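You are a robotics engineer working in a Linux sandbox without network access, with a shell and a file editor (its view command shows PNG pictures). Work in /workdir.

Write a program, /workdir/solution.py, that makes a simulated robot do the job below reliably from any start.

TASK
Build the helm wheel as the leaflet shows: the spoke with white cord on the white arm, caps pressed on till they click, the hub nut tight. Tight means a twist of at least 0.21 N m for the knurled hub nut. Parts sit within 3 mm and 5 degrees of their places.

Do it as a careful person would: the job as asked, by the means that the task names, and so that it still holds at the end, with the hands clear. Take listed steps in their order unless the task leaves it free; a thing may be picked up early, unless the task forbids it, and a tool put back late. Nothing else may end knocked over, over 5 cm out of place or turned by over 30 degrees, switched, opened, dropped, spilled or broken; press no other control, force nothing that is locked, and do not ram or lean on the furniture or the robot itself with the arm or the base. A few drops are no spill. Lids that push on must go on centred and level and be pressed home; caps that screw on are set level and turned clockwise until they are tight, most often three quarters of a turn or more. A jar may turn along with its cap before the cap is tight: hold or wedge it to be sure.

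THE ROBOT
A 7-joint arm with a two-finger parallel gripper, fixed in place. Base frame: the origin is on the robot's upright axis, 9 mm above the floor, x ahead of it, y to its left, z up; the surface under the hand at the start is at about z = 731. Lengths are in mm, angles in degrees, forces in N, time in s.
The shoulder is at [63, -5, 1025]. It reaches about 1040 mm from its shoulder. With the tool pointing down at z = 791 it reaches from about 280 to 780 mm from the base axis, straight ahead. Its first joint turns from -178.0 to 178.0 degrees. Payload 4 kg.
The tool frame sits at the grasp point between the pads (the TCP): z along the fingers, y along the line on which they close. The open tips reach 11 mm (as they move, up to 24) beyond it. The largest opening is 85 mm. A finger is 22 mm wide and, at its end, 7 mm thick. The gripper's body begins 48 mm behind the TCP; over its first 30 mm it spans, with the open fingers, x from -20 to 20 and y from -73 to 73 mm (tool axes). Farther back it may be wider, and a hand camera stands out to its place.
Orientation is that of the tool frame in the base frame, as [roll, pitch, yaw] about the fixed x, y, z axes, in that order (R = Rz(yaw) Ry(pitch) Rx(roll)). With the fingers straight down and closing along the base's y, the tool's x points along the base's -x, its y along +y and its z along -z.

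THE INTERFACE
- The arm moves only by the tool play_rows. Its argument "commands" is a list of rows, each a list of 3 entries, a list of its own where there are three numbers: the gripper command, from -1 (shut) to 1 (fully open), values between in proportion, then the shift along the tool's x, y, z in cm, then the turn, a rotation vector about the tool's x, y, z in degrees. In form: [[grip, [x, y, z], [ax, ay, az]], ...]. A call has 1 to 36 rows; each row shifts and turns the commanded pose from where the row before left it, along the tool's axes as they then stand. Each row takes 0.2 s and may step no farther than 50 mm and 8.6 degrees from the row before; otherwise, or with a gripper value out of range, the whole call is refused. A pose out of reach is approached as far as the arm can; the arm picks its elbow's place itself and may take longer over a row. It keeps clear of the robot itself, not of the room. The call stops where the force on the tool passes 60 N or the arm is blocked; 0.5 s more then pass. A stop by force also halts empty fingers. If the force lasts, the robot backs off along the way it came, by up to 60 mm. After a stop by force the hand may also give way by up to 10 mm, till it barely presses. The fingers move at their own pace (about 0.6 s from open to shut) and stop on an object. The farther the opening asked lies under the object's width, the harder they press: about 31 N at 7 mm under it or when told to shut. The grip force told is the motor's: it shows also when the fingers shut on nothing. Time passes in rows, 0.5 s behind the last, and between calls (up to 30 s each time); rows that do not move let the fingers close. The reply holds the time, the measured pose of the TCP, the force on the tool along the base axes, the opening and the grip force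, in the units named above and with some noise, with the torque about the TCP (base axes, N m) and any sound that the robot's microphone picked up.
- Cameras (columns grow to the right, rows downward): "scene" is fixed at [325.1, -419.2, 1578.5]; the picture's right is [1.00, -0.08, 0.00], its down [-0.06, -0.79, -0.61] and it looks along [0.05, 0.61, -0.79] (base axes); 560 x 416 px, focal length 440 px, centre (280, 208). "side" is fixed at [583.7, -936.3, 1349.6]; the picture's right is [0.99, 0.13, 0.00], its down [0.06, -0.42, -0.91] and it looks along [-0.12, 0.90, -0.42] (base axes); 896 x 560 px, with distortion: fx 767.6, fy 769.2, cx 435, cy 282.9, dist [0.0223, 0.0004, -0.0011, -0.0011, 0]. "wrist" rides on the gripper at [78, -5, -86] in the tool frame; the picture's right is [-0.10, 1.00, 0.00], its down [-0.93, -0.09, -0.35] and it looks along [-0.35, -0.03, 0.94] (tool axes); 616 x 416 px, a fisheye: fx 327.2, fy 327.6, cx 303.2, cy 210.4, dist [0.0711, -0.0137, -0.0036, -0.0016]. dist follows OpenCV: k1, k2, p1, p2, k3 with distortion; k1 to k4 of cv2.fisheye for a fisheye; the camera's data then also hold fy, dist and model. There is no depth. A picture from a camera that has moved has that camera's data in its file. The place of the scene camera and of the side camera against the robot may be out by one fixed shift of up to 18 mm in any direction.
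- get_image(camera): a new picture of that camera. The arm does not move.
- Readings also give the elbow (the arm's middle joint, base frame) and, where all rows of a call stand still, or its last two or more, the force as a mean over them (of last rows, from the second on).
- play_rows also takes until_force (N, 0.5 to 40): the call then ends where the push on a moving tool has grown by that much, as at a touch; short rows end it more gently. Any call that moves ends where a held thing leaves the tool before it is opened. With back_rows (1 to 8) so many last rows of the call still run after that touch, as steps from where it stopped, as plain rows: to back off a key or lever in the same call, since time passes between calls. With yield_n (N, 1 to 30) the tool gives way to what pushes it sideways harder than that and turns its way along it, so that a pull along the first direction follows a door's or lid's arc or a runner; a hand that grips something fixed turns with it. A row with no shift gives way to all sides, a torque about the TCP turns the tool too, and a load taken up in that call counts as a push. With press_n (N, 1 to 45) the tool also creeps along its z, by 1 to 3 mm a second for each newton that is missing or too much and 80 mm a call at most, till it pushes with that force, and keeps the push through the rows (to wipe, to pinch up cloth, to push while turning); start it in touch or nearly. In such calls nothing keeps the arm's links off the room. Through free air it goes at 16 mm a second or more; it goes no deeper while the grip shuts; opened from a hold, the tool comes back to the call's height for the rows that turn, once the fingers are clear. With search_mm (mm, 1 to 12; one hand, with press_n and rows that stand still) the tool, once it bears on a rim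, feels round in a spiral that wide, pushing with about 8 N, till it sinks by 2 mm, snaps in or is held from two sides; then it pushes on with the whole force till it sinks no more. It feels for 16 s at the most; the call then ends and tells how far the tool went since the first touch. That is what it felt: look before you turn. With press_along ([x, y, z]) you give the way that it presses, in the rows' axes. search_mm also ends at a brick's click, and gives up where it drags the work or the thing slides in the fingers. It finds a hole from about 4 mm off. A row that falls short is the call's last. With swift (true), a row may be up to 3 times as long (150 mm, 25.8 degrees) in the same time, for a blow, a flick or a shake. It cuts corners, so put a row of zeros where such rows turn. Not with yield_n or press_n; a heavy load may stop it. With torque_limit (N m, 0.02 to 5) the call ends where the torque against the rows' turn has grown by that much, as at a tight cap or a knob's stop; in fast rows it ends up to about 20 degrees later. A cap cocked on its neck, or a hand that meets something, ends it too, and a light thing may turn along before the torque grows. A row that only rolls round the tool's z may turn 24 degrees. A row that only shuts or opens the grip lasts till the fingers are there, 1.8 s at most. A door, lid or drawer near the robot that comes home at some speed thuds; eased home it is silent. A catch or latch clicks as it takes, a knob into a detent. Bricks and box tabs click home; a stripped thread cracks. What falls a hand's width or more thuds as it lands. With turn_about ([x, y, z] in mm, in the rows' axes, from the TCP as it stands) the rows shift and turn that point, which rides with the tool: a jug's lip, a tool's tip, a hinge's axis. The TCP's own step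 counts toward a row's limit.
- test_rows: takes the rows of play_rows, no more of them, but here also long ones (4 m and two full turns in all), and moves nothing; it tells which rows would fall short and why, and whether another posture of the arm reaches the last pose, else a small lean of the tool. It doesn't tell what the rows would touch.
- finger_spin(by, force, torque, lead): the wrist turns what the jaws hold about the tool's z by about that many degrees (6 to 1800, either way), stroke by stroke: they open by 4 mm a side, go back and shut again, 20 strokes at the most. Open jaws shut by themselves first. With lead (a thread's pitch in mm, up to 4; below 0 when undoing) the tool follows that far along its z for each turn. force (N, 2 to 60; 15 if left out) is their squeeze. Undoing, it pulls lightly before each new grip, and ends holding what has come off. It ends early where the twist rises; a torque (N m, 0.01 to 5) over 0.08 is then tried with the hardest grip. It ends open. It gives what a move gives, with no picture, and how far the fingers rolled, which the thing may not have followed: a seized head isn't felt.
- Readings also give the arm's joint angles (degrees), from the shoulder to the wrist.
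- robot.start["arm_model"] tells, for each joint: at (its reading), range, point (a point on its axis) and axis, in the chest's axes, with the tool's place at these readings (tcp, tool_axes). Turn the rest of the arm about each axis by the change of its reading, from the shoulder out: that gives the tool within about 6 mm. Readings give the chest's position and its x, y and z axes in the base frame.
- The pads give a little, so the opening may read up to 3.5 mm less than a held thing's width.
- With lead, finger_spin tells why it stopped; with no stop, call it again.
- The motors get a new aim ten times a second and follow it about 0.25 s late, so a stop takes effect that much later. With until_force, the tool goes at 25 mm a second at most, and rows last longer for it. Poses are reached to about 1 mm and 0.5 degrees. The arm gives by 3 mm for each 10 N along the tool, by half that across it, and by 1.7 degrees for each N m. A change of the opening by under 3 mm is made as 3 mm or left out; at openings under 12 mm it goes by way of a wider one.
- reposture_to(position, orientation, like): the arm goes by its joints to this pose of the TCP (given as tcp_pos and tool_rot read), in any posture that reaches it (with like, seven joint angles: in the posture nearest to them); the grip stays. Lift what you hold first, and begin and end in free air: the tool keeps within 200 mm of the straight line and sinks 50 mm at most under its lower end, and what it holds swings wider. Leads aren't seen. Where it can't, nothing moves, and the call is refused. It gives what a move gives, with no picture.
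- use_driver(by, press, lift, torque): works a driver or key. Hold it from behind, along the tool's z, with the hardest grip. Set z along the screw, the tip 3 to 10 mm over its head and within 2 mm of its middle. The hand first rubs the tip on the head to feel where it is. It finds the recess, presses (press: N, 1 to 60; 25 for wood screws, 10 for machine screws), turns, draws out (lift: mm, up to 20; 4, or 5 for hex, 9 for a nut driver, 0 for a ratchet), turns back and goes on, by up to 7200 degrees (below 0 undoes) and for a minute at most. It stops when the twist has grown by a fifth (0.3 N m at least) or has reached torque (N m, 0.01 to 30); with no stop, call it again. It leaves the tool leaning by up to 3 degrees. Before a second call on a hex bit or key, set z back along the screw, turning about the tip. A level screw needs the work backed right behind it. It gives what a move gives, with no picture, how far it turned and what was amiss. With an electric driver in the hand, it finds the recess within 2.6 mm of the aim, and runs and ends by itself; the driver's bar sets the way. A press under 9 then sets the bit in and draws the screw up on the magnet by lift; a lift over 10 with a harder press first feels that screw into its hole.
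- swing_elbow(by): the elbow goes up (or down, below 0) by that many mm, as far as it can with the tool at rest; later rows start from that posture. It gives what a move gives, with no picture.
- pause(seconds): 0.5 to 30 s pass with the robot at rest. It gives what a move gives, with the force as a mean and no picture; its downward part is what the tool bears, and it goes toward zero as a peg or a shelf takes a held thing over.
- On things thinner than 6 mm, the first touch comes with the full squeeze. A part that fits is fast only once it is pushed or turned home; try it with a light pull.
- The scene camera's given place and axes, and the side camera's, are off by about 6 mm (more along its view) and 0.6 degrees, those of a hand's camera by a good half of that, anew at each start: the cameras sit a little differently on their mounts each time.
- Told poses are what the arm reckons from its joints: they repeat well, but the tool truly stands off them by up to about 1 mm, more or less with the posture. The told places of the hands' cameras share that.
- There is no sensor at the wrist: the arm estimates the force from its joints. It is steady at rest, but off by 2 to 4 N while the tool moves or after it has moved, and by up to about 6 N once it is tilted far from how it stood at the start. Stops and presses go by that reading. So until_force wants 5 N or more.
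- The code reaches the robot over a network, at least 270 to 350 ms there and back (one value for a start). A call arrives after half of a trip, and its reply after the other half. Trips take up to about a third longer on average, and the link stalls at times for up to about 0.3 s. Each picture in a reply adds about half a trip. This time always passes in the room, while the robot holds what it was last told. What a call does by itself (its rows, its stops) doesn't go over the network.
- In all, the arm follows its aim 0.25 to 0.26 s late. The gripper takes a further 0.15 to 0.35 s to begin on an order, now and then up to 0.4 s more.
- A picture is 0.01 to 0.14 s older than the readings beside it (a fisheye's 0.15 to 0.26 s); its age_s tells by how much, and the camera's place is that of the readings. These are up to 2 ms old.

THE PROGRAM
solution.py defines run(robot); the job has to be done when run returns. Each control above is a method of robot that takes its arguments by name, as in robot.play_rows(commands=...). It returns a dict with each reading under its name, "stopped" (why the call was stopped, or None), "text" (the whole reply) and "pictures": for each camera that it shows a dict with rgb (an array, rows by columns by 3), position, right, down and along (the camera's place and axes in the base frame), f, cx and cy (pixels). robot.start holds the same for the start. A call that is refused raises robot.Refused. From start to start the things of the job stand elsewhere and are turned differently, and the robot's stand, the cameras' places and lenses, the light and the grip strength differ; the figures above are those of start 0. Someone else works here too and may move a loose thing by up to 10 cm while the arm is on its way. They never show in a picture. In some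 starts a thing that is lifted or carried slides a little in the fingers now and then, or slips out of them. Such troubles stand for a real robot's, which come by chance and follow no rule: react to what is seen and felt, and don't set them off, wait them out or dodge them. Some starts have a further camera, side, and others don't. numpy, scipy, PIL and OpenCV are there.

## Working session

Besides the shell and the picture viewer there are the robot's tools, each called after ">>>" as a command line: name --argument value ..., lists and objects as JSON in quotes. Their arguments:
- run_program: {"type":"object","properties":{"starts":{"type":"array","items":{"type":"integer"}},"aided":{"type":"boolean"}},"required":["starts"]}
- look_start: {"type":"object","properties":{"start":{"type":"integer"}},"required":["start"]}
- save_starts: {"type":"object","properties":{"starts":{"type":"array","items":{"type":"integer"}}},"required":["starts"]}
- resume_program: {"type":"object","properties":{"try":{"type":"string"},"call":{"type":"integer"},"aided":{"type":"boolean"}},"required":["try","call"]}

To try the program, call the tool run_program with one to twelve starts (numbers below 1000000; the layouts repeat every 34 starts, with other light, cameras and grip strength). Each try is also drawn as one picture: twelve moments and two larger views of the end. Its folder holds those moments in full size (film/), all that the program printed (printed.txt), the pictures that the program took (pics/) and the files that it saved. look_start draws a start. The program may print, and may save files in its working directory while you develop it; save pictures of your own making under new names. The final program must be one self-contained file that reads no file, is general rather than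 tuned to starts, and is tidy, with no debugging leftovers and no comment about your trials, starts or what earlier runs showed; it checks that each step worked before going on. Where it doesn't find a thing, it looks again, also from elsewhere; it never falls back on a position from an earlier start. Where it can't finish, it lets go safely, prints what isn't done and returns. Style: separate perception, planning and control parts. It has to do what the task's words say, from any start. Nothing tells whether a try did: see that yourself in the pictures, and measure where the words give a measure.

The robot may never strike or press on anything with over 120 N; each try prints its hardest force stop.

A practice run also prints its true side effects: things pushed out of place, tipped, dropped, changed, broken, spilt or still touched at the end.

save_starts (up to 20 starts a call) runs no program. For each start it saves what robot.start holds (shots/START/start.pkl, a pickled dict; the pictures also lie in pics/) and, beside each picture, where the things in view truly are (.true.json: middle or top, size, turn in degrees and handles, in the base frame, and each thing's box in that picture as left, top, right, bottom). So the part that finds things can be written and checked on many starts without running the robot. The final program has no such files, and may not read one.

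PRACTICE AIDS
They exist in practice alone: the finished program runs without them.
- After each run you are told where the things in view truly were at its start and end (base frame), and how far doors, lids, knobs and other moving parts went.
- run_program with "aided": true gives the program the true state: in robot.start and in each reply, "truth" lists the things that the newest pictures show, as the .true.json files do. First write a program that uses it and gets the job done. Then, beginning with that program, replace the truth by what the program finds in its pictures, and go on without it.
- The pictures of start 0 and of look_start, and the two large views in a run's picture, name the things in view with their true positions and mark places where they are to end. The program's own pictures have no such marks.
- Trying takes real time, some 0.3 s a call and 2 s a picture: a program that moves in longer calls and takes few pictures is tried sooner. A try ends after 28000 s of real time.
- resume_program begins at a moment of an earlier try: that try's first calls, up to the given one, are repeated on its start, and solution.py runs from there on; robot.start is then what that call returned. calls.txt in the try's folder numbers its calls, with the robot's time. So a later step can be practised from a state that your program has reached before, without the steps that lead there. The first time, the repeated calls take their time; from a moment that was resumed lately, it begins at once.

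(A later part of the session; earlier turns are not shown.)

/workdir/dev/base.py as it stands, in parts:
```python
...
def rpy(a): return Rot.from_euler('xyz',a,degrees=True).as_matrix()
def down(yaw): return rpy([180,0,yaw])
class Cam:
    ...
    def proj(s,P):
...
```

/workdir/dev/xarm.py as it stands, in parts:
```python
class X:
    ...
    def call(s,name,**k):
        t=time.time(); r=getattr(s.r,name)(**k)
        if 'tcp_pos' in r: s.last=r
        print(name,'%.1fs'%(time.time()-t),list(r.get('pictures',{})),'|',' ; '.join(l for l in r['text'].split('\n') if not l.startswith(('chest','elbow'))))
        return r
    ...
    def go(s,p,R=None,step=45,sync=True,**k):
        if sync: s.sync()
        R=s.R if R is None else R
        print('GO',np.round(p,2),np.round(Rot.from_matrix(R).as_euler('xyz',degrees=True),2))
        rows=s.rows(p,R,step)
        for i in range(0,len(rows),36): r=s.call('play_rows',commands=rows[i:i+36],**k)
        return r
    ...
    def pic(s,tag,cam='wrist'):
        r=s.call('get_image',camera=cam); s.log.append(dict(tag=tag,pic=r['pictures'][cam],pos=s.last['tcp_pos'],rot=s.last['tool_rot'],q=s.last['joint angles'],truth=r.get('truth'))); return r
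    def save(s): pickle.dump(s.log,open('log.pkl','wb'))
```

```bash
cd /workdir; cp runs/004_start0/log.pkl dev/log_e1.pkl; python3 - <<'E'
import sys; sys.path.insert(0,'/workdir/dev')
from base import *
L=pickle.load(open('dev/log_e1.pkl','rb'))
for i,e in enumerate(L):
    p=e['pic']; R=rpy(e['rot']); print(i,e['tag'],e['pos'],e['rot'],np.round(R.T@(p['position']-e['pos']),1),np.round(R.T@p['along'],3),p['age_s'],e['q'])
ims=[cv2.resize(cv2.rotate(L[i]['pic']['rgb'][...,::-1],cv2.ROTATE_180),None,fx=1.5,fy=1.5,interpolation=cv2.INTER_CUBIC) for i in (2,3,5,4)]
cv2.imwrite('tmp/a.png',np.vstack([np.hstack(ims[:2]),np.hstack(ims[2:])]))
E
```

```text
0 start [450.2, 303.5, 1041.6] [-180.0, 0.0, 179.9] [ 77.1  -6.  -86.5] [-0.352 -0.036  0.935] 0.215 [32.0, 26.5, -9.5, 73.2, 4.3, 80.7, 138.7]
1 leaf [570.7, 461.2, 965.9] [169.6, 28.1, -157.8] [ 77.4  -5.9 -86.2] [-0.352 -0.035  0.935] 0.223 [33.0, 37.2, -15.1, 77.9, 14.7, 36.5, 152.6]
2 leaf [537.9, 583.0, 961.7] [169.6, 28.2, -157.4] [ 76.9  -5.7 -86.4] [-0.353 -0.034  0.935] 0.221 [47.9, 46.0, -9.6, 61.0, 16.3, 44.6, 143.7]
3 leaf [690.8, 425.9, 960.0] [169.1, 28.2, -157.5] [ 77.6  -6.6 -86.5] [-0.355 -0.039  0.934] 0.226 [23.2, 48.3, -18.6, 58.4, 10.7, 45.3, 167.5]
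4 leaf [663.4, 399.3, 901.4] [169.7, 28.1, -158.0] [ 76.9  -5.2 -86.1] [-0.352 -0.036  0.935] 0.218 [19.0, 47.4, -23.1, 73.3, 19.9, 33.2, 159.9]
5 leaf [511.8, 556.2, 902.3] [169.5, 28.2, -157.2] [ 77.1  -5.9 -86.6] [-0.351 -0.036  0.936] 0.229 [46.9, 44.5, -10.6, 75.9, 22.2, 32.0, 136.8]
6 frame [347.5, 394.1, 899.5] [-179.8, 0.0, 179.9] [ 77.3  -5.8 -86.3] [-0.353 -0.036  0.935] 0.23 [45.8, 33.2, -12.6, 90.3, 8.3, 57.6, 118.9]
7 frame [348.1, 391.6, 880.0] [179.7, 0.1, 179.9] [ 76.8  -5.8 -86.5] [-0.352 -0.036  0.935] 0.219 [46.2, 34.2, -11.3, 92.6, 7.7, 53.7, 119.8]
8 frame [349.9, 391.9, 820.7] [-179.8, 0.1, 179.9] [ 76.9  -6.  -85.8] [-0.353 -0.035  0.935] 0.208 [46.7, 39.8, -10.7, 95.5, 9.8, 45.8, 118.1]
9 frame [348.6, 392.1, 880.2] [-180.0, 0.0, 119.9] [ 77.1  -6.3 -85.9] [-0.354 -0.035  0.934] 0.209 [56.8, 33.5, 5.2, 92.7, -3.6, 53.9, 69.5]
10 frame [349.0, 391.9, 820.3] [-180.0, 0.1, 120.1] [ 77.   -5.9 -86. ] [-0.353 -0.036  0.935] 0.207 [56.8, 38.9, 5.1, 96.1, -4.5, 45.1, 70.5]
11 frame [348.8, 391.5, 879.6] [180.0, 0.1, 60.0] [ 77.3  -6.3 -86.1] [-0.354 -0.034  0.935] 0.235 [67.7, 34.6, 22.3, 93.1, -15.1, 55.3, 19.7]
12 frame [349.1, 392.7, 819.8] [-179.8, -0.1, 60.1] [ 76.7  -5.9 -86.2] [-0.354 -0.034  0.935] 0.207 [66.5, 40.0, 20.7, 96.6, -18.4, 46.7, 22.5]
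13 frame [349.0, 392.0, 880.7] [-179.7, -0.2, -0.1] [ 77.1  -6.2 -85.8] [-0.354 -0.032  0.935] 0.222 [77.9, 37.3, 39.2, 94.0, -26.9, 58.1, -30.2]
14 frame [348.7, 390.9, 819.3] [179.8, 0.4, 0.1] [ 77.2  -6.6 -86.3] [-0.353 -0.033  0.935] 0.237 [75.2, 42.7, 35.2, 96.7, -30.4, 50.9, -27.3]
15 frame [348.8, 392.5, 880.3] [-179.7, -0.1, -59.9] [ 77.2  -6.3 -86.2] [-0.352 -0.031  0.936] 0.232 [86.3, 42.6, 55.0, 94.0, -38.0, 63.7, -80.7]
16 frame [349.3, 391.0, 819.9] [179.9, 0.1, -60.2] [ 76.8  -6.  -86.2] [-0.353 -0.033  0.935] 0.217 [83.4, 47.3, 50.3, 97.3, -42.8, 56.7, -77.3]
17 rim [292.8, 158.0, 879.6] [179.8, 0.1, -40.3] [ 78.   -6.3 -86.4] [-0.352 -0.033  0.935] 0.233 [82.0, 17.6, 59.7, 131.2, -22.9, 42.2, -46.3]
18 rim [295.8, 156.6, 789.9] [-179.9, -0.2, -40.1] [ 77.4  -5.8 -86.4] [-0.354 -0.036  0.935] 0.209 [62.0, 30.5, 38.2, 137.2, -47.1, 25.2, -23.9]
19 rim [295.3, 157.1, 789.6] [-179.9, -0.2, 50.1] [ 77.   -6.  -86.8] [-0.354 -0.035  0.935] 0.213 [43.2, 27.1, 12.8, 136.5, -19.8, 17.8, 37.3]
20 spoke [427.5, 90.1, 879.9] [179.7, 0.1, -61.8] [ 77.2  -6.6 -86.9] [-0.351 -0.034  0.936] 0.206 [50.4, 28.5, 51.3, 114.5, -28.7, 50.7, -45.4]
21 spoke [427.8, 89.8, 790.5] [-179.8, -0.3, -62.0] [ 77.2  -6.2 -86.2] [-0.353 -0.033  0.935] 0.214 [42.5, 38.2, 41.1, 120.0, -42.2, 36.9, -34.3]
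22 spoke [426.6, 87.7, 790.5] [180.0, 0.3, 28.1] [ 77.3  -6.2 -86.7] [-0.354 -0.034  0.935] 0.214 [25.0, 33.6, 16.0, 119.1, -17.7, 29.8, 32.1]
23 cap [490.0, -115.0, 879.3] [179.9, 0.4, -20.1] [ 77.1  -6.3 -86.4] [-0.352 -0.033  0.935] 0.212 [9.1, 32.4, 35.9, 101.7, -22.8, 53.8, 16.4]
24 cap [490.0, -115.1, 789.7] [-180.0, 0.0, -20.0] [ 76.7  -6.5 -86.2] [-0.352 -0.034  0.935] 0.22 [4.4, 40.9, 29.3, 106.6, -29.7, 40.3, 22.1]
25 cap [490.4, -114.9, 790.2] [179.7, 0.1, 69.9] [ 77.   -5.8 -86.3] [-0.355 -0.036  0.934] 0.211 [-12.0, 38.2, 4.4, 106.2, -4.4, 35.5, 88.9]
26 plate [739.2, 95.0, 879.0] [-179.9, 0.4, 0.4] [ 76.6  -6.  -86.6] [-0.352 -0.035  0.935] 0.225 [12.9, 63.2, 20.9, 32.7, -18.7, 86.4, -1.4]
27 plate [739.9, 94.1, 789.9] [-179.8, 0.0, 0.0] [ 76.9  -6.2 -86.9] [-0.352 -0.032  0.936] 0.21 [14.3, 67.0, 22.1, 41.3, -21.3, 74.3, 0.7]
28 plate [741.1, 94.1, 790.2] [179.9, 0.0, 89.9] [ 77.3  -6.2 -86. ] [-0.354 -0.037  0.935] 0.218 [9.3, 66.5, 5.0, 40.5, -4.8, 73.0, 84.1]
29 nut [748.1, 208.4, 878.3] [180.0, -0.5, -16.4] [ 77.3  -5.9 -86.5] [-0.353 -0.033  0.935] 0.213 [17.3, 76.0, 25.3, 2.0, -24.8, 101.8, -32.8]
30 nut [750.3, 238.3, 820.5] [-179.7, -0.6, -45.4] [ 77.1  -5.9 -86.2] [-0.353 -0.032  0.935] 0.223 [19.7, 80.7, 40.8, 1.4, -40.2, 97.8, -64.2]
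31 rim [567.9, -7.0, 879.2] [179.8, -0.1, -37.0] [ 77.3  -6.4 -86.4] [-0.353 -0.033  0.935] 0.206 [24.3, 41.0, 42.6, 89.1, -29.9, 61.9, -11.4]
32 rim [569.3, -7.9, 790.2] [-179.9, 0.1, -37.0] [ 77.6  -5.4 -86.4] [-0.353 -0.033  0.935] 0.207 [20.8, 48.2, 36.8, 93.3, -35.5, 50.7, -7.0]
33 rim [569.4, -8.2, 790.6] [179.9, -0.1, 53.1] [ 76.5  -5.6 -86.2] [-0.354 -0.037  0.935] 0.235 [7.6, 44.3, 14.1, 92.9, -14.1, 44.4, 65.8]
34 scene [568.7, -8.6, 879.3] [180.0, -0.1, 52.9] [-473.2   53.4 -700. ] [ 0.511 -0.327  0.795] 0.044 [8.3, 36.4, 15.4, 88.4, -11.0, 56.6, 63.1]
```

View /workdir/tmp/a.png

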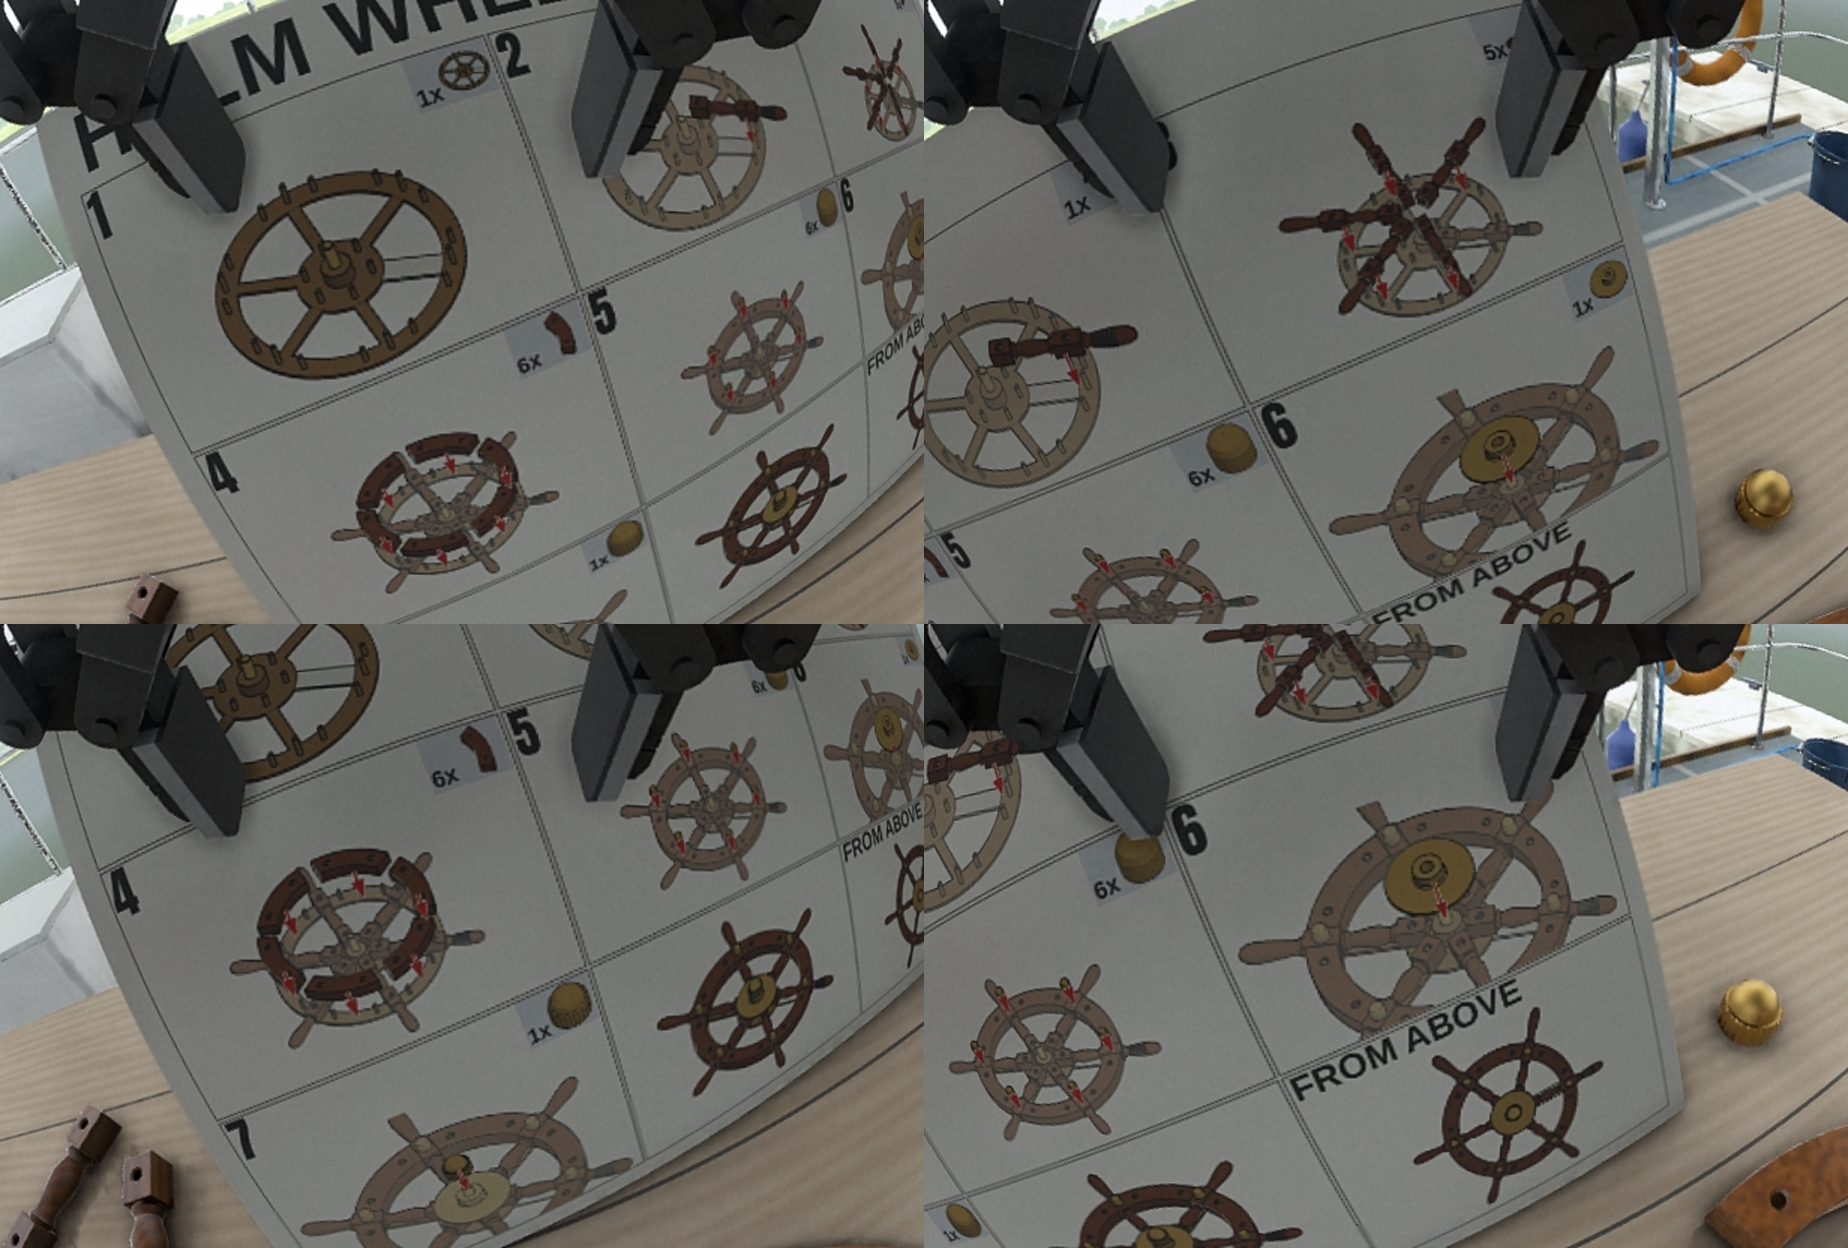

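```bash
cd /workdir; python3 - <<'E'
import sys; sys.path.insert(0,'/workdir/dev')
from base import *
L=pickle.load(open('dev/log_e1.pkl','rb'))
def sheet(ids,name):
    ims=[cv2.resize(L[i]['pic']['rgb'][...,::-1],None,fx=1.5,fy=1.5,interpolation=cv2.INTER_CUBIC) for i in ids]
    cv2.imwrite(name,np.vstack([np.hstack(ims[k:k+2]) for k in range(0,len(ims),2)]))
sheet((7,8,13,14),'tmp/a.png'); sheet((18,19,21,22,24,27),'tmp/b.png')
E
```

```text
(no output)
```

View /workdir/tmp/a.png

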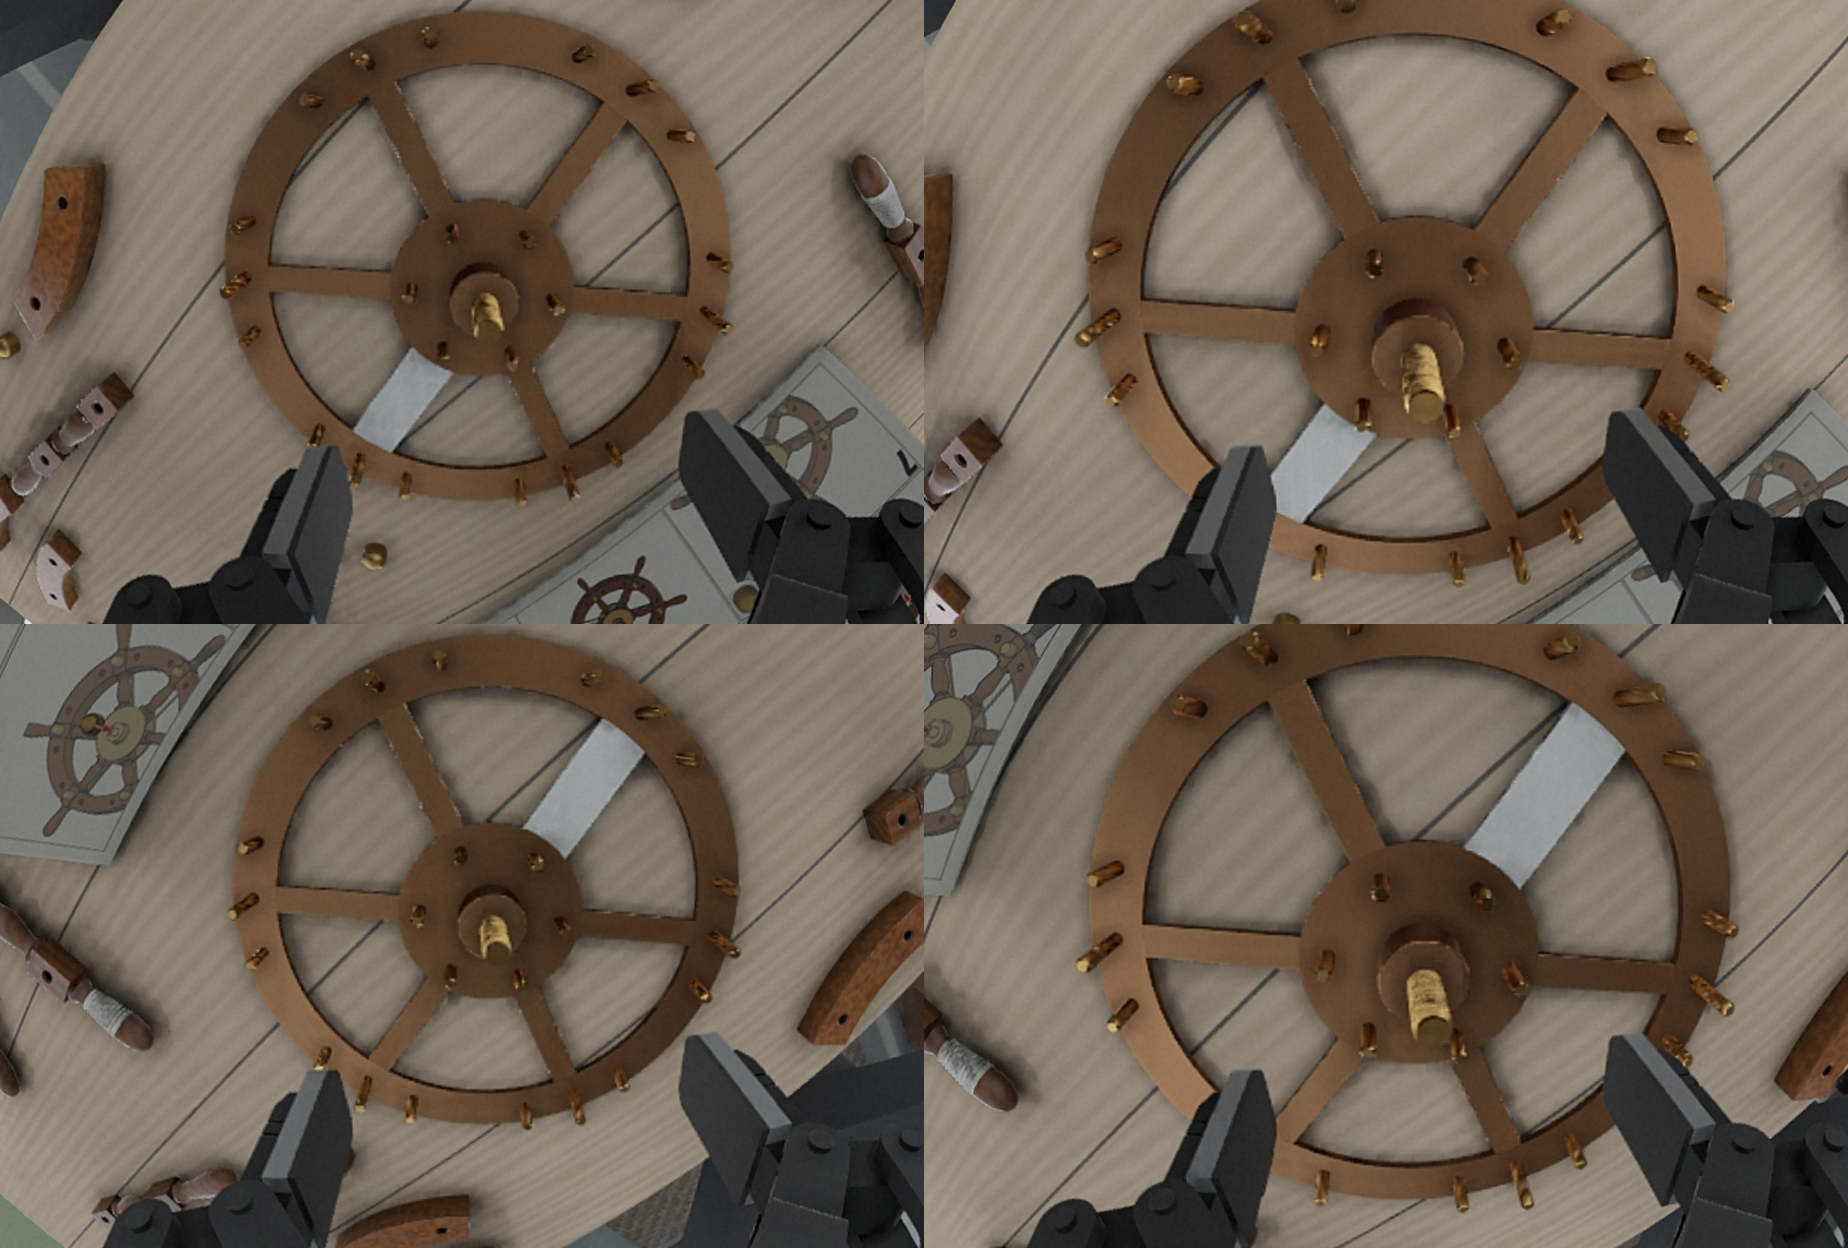

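View /workdir/tmp/b.png

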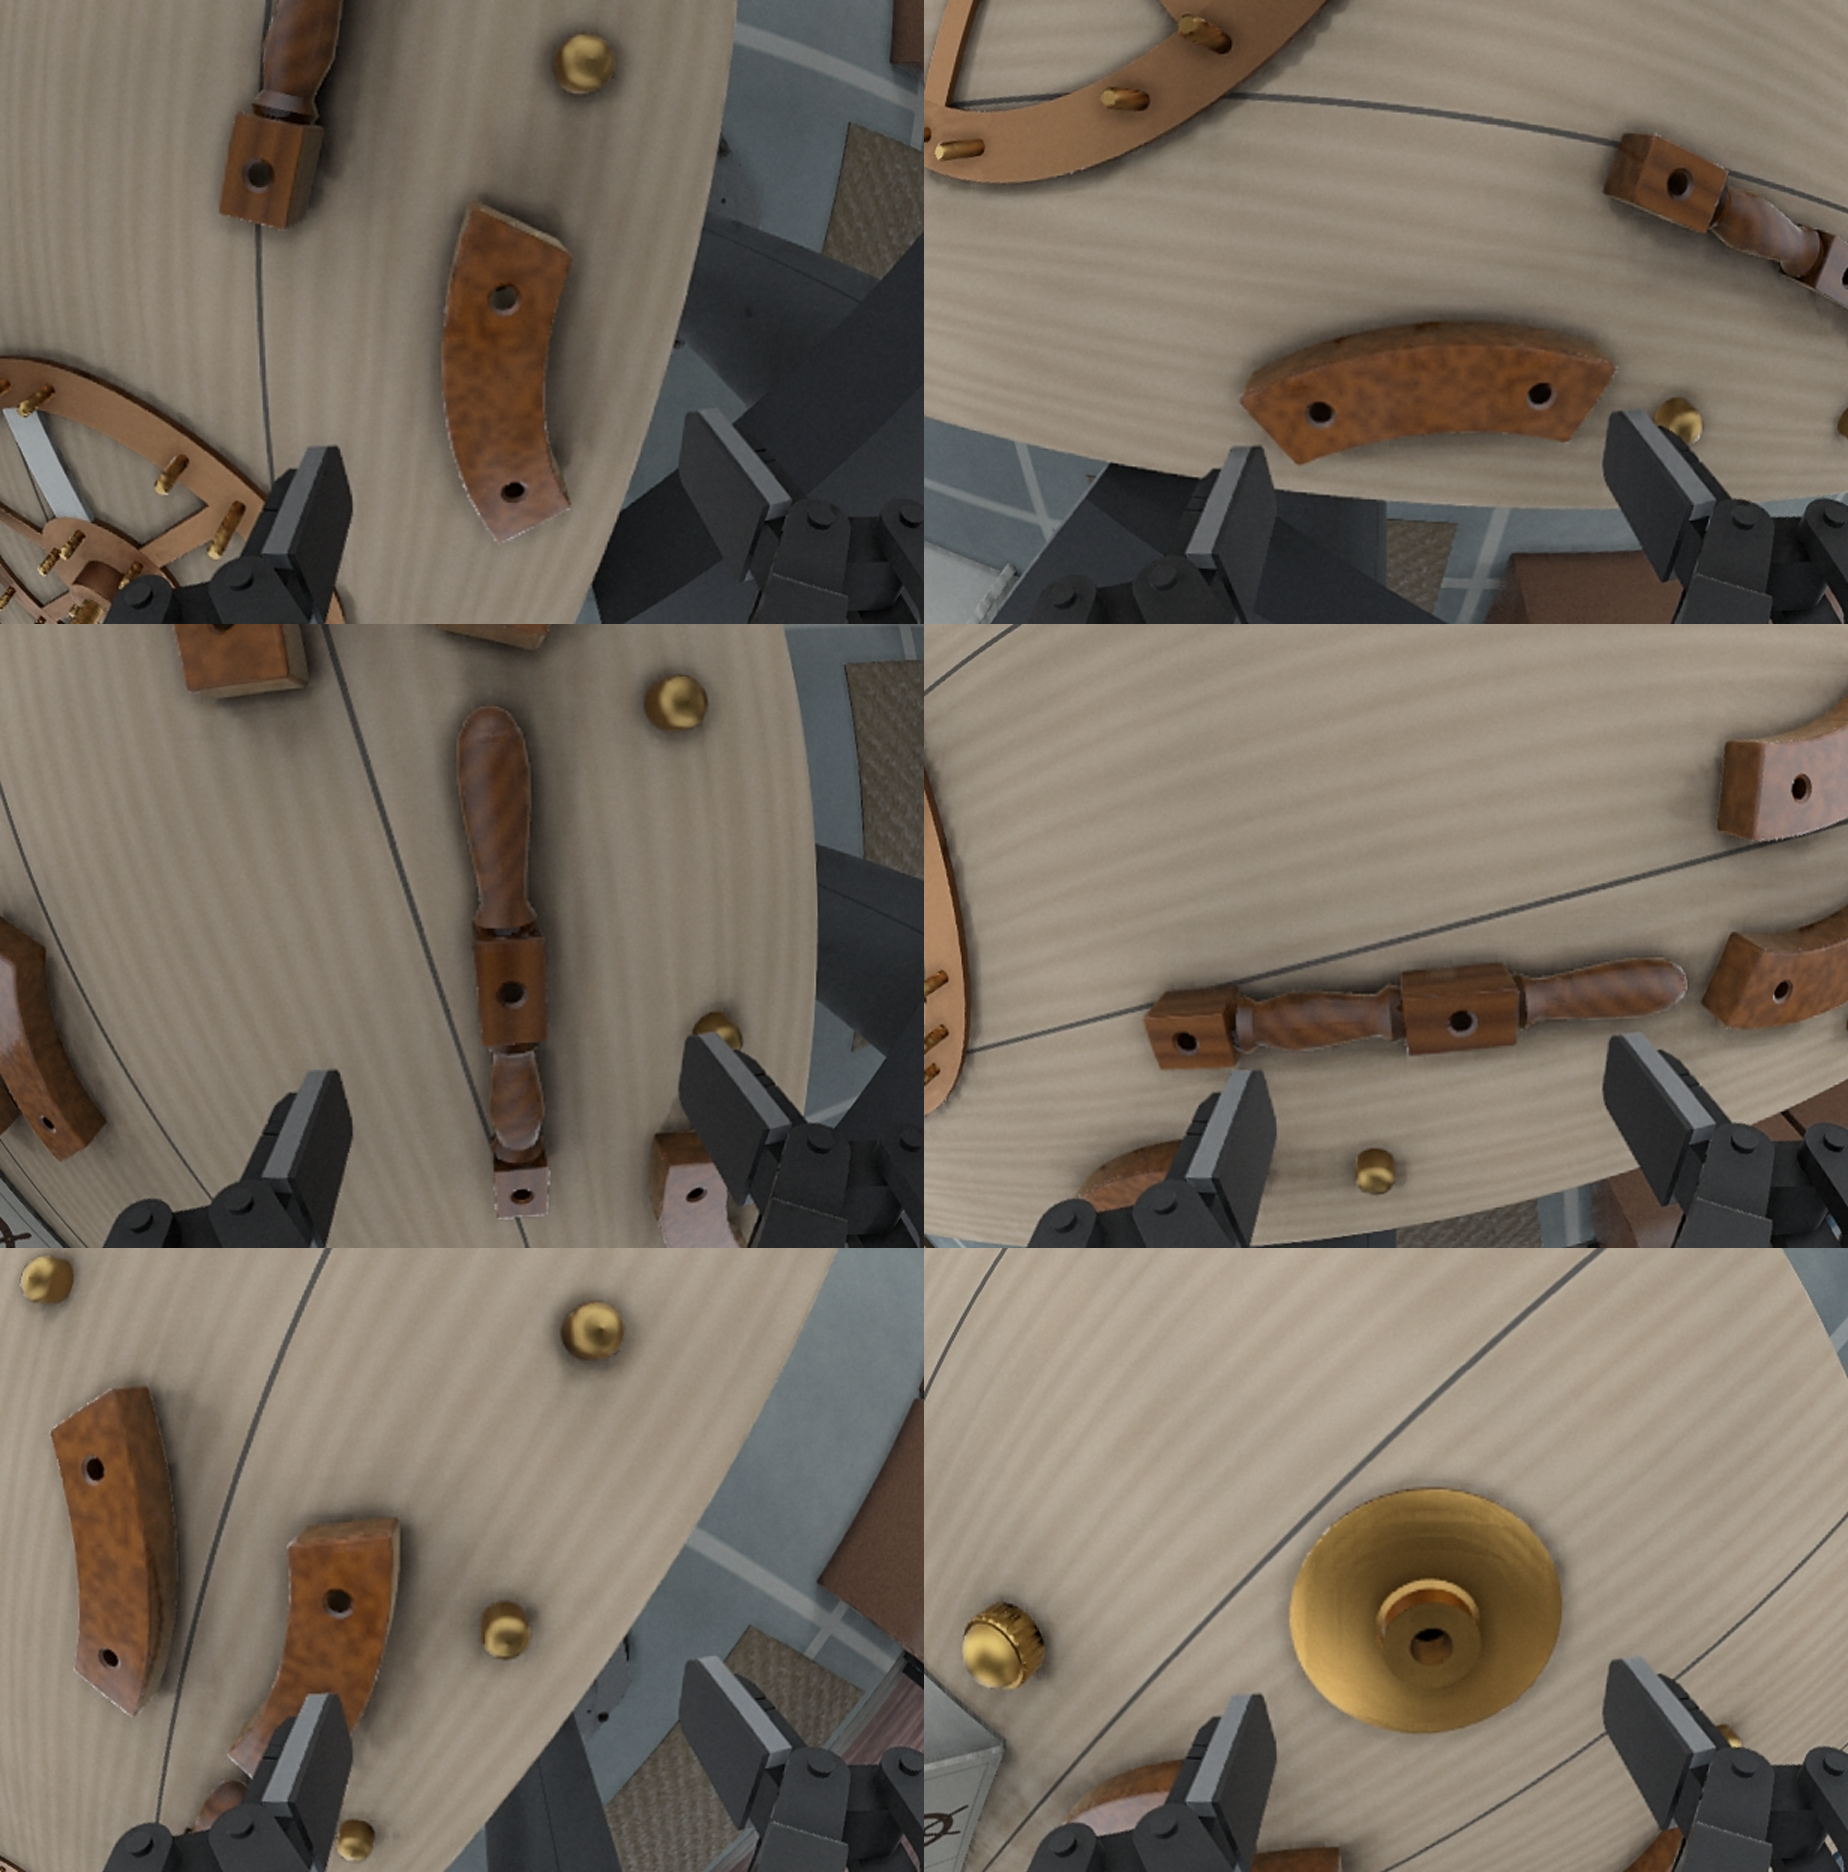

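```bash
cd /workdir; cat >> dev/base.py <<'E'
def ortho(cam,rgb,c,yaw,z,hx,hy,res,grid=10):
    xs=np.arange(-hx,hx+1e-6,res); ys=np.arange(hy,-hy-1e-6,-res); X,Y=np.meshgrid(xs,ys); a=np.radians(yaw)
    P=np.stack([c[0]+X*np.cos(a)-Y*np.sin(a),c[1]+X*np.sin(a)+Y*np.cos(a),np.full_like(X,z)],-1)
    uv=cam.proj(P).astype(np.float32); im=cv2.remap(rgb[...,::-1].copy(),uv[...,0],uv[...,1],cv2.INTER_CUBIC)
    if grid:
        for x in range(-int(hx//grid)*grid,int(hx)+1,grid):
            for y in range(-int(hy//grid)*grid,int(hy)+1,grid):
                cv2.circle(im,(int(round((x+hx)/res)),int(round((hy-y)/res))),1,(0,0,255) if x%50==0 or y%50==0 else (0,255,0),-1)
    return im
E
python3 - <<'E'
import sys; sys.path.insert(0,'/workdir/dev')
from base import *
L=pickle.load(open('dev/log_e1.pkl','rb'))
o=lambda i,*a:ortho(Cam(L[i]['pic']),L[i]['pic']['rgb'],*a)
cv2.imwrite('tmp/a.png',np.vstack([o(14,(349+30*.766,392-30*.643),-40,734,110,40,.16),o(21,(427,89),-62,751,110,20,.16),o(22,(427,89),-62,751,110,20,.16),o(21,(427,89),-62,741,110,20,.16),o(18,(295,157),-40,751,110,30,.16)]))
E
```

```text
(no output)
```

View /workdir/tmp/a.png

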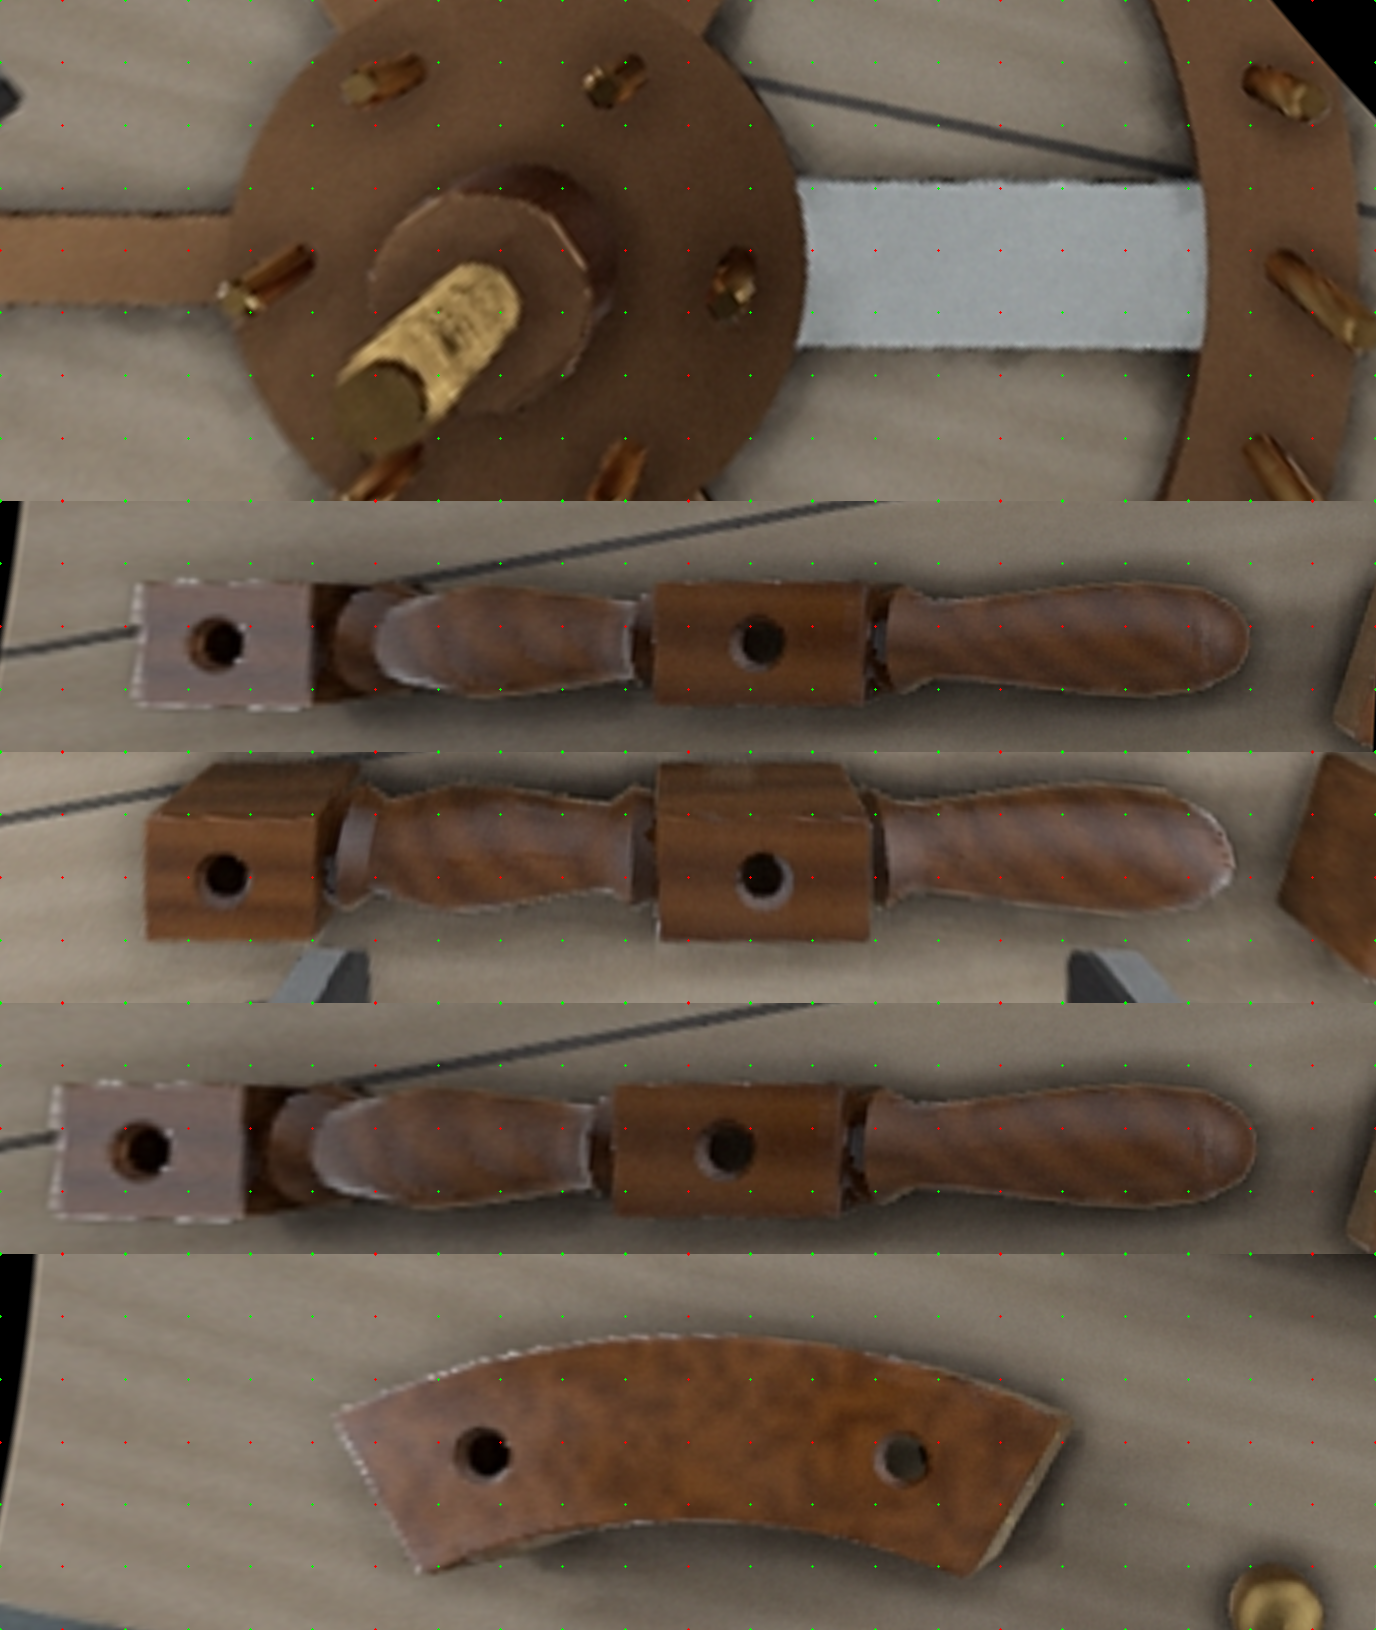

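```bash
cd /workdir
python3 - <<'E'
import json,numpy as np
for i in range(34):
    t=json.load(open(f'/workdir/shots/{i}/pics/000_scene.true.json'))['things']
    P=np.array([x['centre'] for x in t])-[60,0,0]; r=np.hypot(P[:,0],P[:,1]); a=np.degrees(np.arctan2(P[:,1],P[:,0]))
    print(i,'frame r %d az %d'%(r[0],a[0]),'r',int(r.min()),int(r.max()),'relaz',int((a-a[0]).min()),int((a-a[0]).max()),'far',[(x['name'][:5],int(q)) for x,q in zip(t,r) if q>690],set(x['tilt'] for x in t),set(tuple(x['size']) for x in t)-{(178,20,20),(117,39,20),(90,90,16),(16,16,14),(267,263,54)})
E
cat > dev/e2.py <<'E'
def run(robot):
    x=X(robot); T=robot.start['truth']; fr=[t for t in T if t['name']=='wheel frame'][0]; z0=fr['foot_top_z'][0]
    S=np.array([60.,0]); c=np.array(fr['centre'][:2]); az0=np.degrees(np.arctan2(*(c-S)[::-1]))
    u=lambda a:np.array([np.cos(np.radians(a)),np.sin(np.radians(a))])
    azof=lambda p:np.degrees(np.arctan2(p[1],p[0]-60))
    def look(tag):
        x.call('pause',seconds=1.0); x.pic(tag)
    az=azof(x.p); H=z0+320
    x.go([*x.p[:2],H]); x.go([*x.p[:2],H],down((180+az)/2)); x.go([*x.p[:2],H],down(az))
    tilt=Rot.from_euler('y',20,degrees=True).as_matrix()
    for r,a in [(400,44),(400,16),(400,-12),(400,-40),(400,-68),(640,-66),(640,-44),(640,-22),(640,0),(640,22),(640,44)]:
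        x.go([*(S+r*u(az0+a)),H],down(az0+a)@tilt); look('survey')
    x.go([*c,H],down(az0))
    for d,h,t in [(0,170,0),(90,110,0),(0,110,15),(-90,130,0),(-150,100,0)]:
        x.go([*c,z0+h],down(az0+d)@Rot.from_euler('y',t,degrees=True).as_matrix()); look('frame')
    x.go([*c,H],down(az0))
    seen=set()
    for t in T[1:]:
        p=np.array(t['centre'][:2])
        if t['name'] in seen or np.linalg.norm(p-S)>(560 if abs(azof(p)-az0)<35 else 690): continue
        seen.add(t['name']); a=azof(p); yaw=a+(t['yaw']-a+90)%180-90
        q=S+u(a)*min(np.linalg.norm(p-S),560)
        x.go([*q,H],down(yaw)); x.go([*p,z0+70],down(yaw)); look(t['name']); x.go([*q,H],down(a))
    x.log.append(dict(tag='meta',truth=T,start={k:v for k,v in robot.start.items()}))
    x.save()
E
cat dev/base.py dev/xarm.py dev/e2.py > solution.py
```

```text
0 frame r 487 az 53 r 282 827 relaz -72 37 far [('king ', 727), ('spoke', 827)] {0} set()
1 frame r 486 az 58 r 342 806 relaz -60 36 far [('king ', 766), ('spoke', 707), ('rim p', 806)] {0} set()
2 frame r 440 az 6 r 322 758 relaz -65 41 far [('spoke', 733), ('rim p', 719), ('hub p', 693), ('pin c', 758)] {0} set()
3 frame r 562 az 48 r 342 865 relaz -57 40 far [('spoke', 746), ('spoke', 696), ('rim p', 865), ('hub p', 737)] {0} set()
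4 frame r 567 az 54 r 335 849 relaz -53 36 far [('spoke', 700), ('spoke', 849), ('rim p', 708), ('hub p', 695)] {0} set()
5 frame r 470 az 48 r 407 787 relaz -59 42 far [('king ', 755), ('hub p', 787)] {0} set()
6 frame r 544 az 57 r 276 846 relaz -63 38 far [('spoke', 701), ('spoke', 694), ('rim p', 846), ('rim p', 704), ('rim p', 704)] {0} set()
7 frame r 483 az 46 r 326 835 relaz -48 48 far [('spoke', 700), ('rim p', 735), ('rim p', 835), ('hub p', 831)] {0} set()
8 frame r 494 az 43 r 456 865 relaz -55 43 far [('spoke', 696), ('rim p', 713), ('rim p', 744), ('hub p', 865), ('pin c', 713)] {0} set()
9 frame r 333 az 11 r 319 754 relaz -74 40 far [('king ', 754), ('spoke', 743), ('hub p', 710)] {0} set()
10 frame r 415 az 49 r 381 720 relaz -58 52 far [('king ', 720), ('rim p', 711)] {0} set()
11 frame r 410 az 34 r 410 823 relaz -47 59 far [('spoke', 811), ('rim p', 823), ('hub p', 750)] {0} set()
12 frame r 366 az 9 r 327 717 relaz -69 44 far [('rim p', 710), ('hub p', 717)] {0} set()
13 frame r 487 az 64 r 291 834 relaz -61 46 far [('spoke', 810), ('rim p', 834)] {0} set()
14 frame r 577 az 62 r 453 851 relaz -63 39 far [('king ', 723), ('spoke', 771), ('rim p', 851), ('rim p', 845), ('hub p', 707)] {0} set()
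15 frame r 443 az 50 r 347 756 relaz -56 53 far [('rim p', 725), ('rim p', 710), ('rim p', 756)] {0} set()
16 frame r 333 az 5 r 306 715 relaz -56 62 far [('spoke', 712), ('rim p', 715)] {0} set()
17 frame r 518 az 58 r 332 874 relaz -58 36 far [('spoke', 711), ('rim p', 874), ('rim p', 721), ('hub p', 797)] {0} set()
18 frame r 421 az 11 r 217 730 relaz -67 51 far [('rim p', 713), ('rim p', 730)] {0} set()
19 frame r 384 az -5 r 295 737 relaz -60 56 far [('rim p', 737)] {0} set()
20 frame r 485 az 52 r 366 815 relaz -53 44 far [('king ', 731), ('rim p', 690), ('rim p', 757), ('rim p', 815), ('pin c', 721)] {0} set()
21 frame r 578 az 54 r 300 849 relaz -56 40 far [('king ', 849), ('spoke', 804), ('spoke', 747), ('rim p', 723), ('hub p', 759)] {0} set()
22 frame r 468 az 8 r 413 818 relaz -56 53 far [('king ', 721), ('rim p', 706), ('hub p', 818), ('pin c', 710)] {0} set()
23 frame r 459 az 49 r 365 782 relaz -55 49 far [('spoke', 782), ('rim p', 701), ('hub p', 747)] {0} set()
24 frame r 432 az 66 r 372 786 relaz -63 34 far [('king ', 705), ('spoke', 739), ('spoke', 776), ('rim p', 786)] {0} set()
25 frame r 472 az 42 r 375 792 relaz -49 47 far [('spoke', 749), ('rim p', 732), ('rim p', 792), ('hub p', 785)] {0} set()
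26 frame r 514 az 56 r 298 843 relaz -59 40 far [('spoke', 731), ('spoke', 843), ('spoke', 742)] {0} set()
27 frame r 394 az -13 r 240 815 relaz -56 60 far [('king ', 815), ('hub p', 697), ('pin c', 793)] {0} set()
28 frame r 500 az 46 r 422 798 relaz -50 46 far [('spoke', 798), ('rim p', 796), ('hub p', 711)] {0} set()
29 frame r 344 az 2 r 344 770 relaz -60 59 far [('king ', 700), ('spoke', 770), ('hub p', 740), ('pin c', 713)] {0} set()
30 frame r 458 az 21 r 362 843 relaz -55 37 far [('spoke', 755), ('spoke', 709), ('spoke', 747), ('rim p', 734), ('hub p', 843)] {0} set()
31 frame r 479 az 2 r 290 742 relaz -50 50 far [('spoke', 726), ('rim p', 741), ('hub p', 742)] {0} set()
32 frame r 412 az -15 r 295 731 relaz -47 70 far [('king ', 731), ('rim p', 702), ('rim p', 692)] {0} set()
33 frame r 396 az -5 r 255 795 relaz -52 52 far [('spoke', 795), ('pin c', 724)] {0} set()
```

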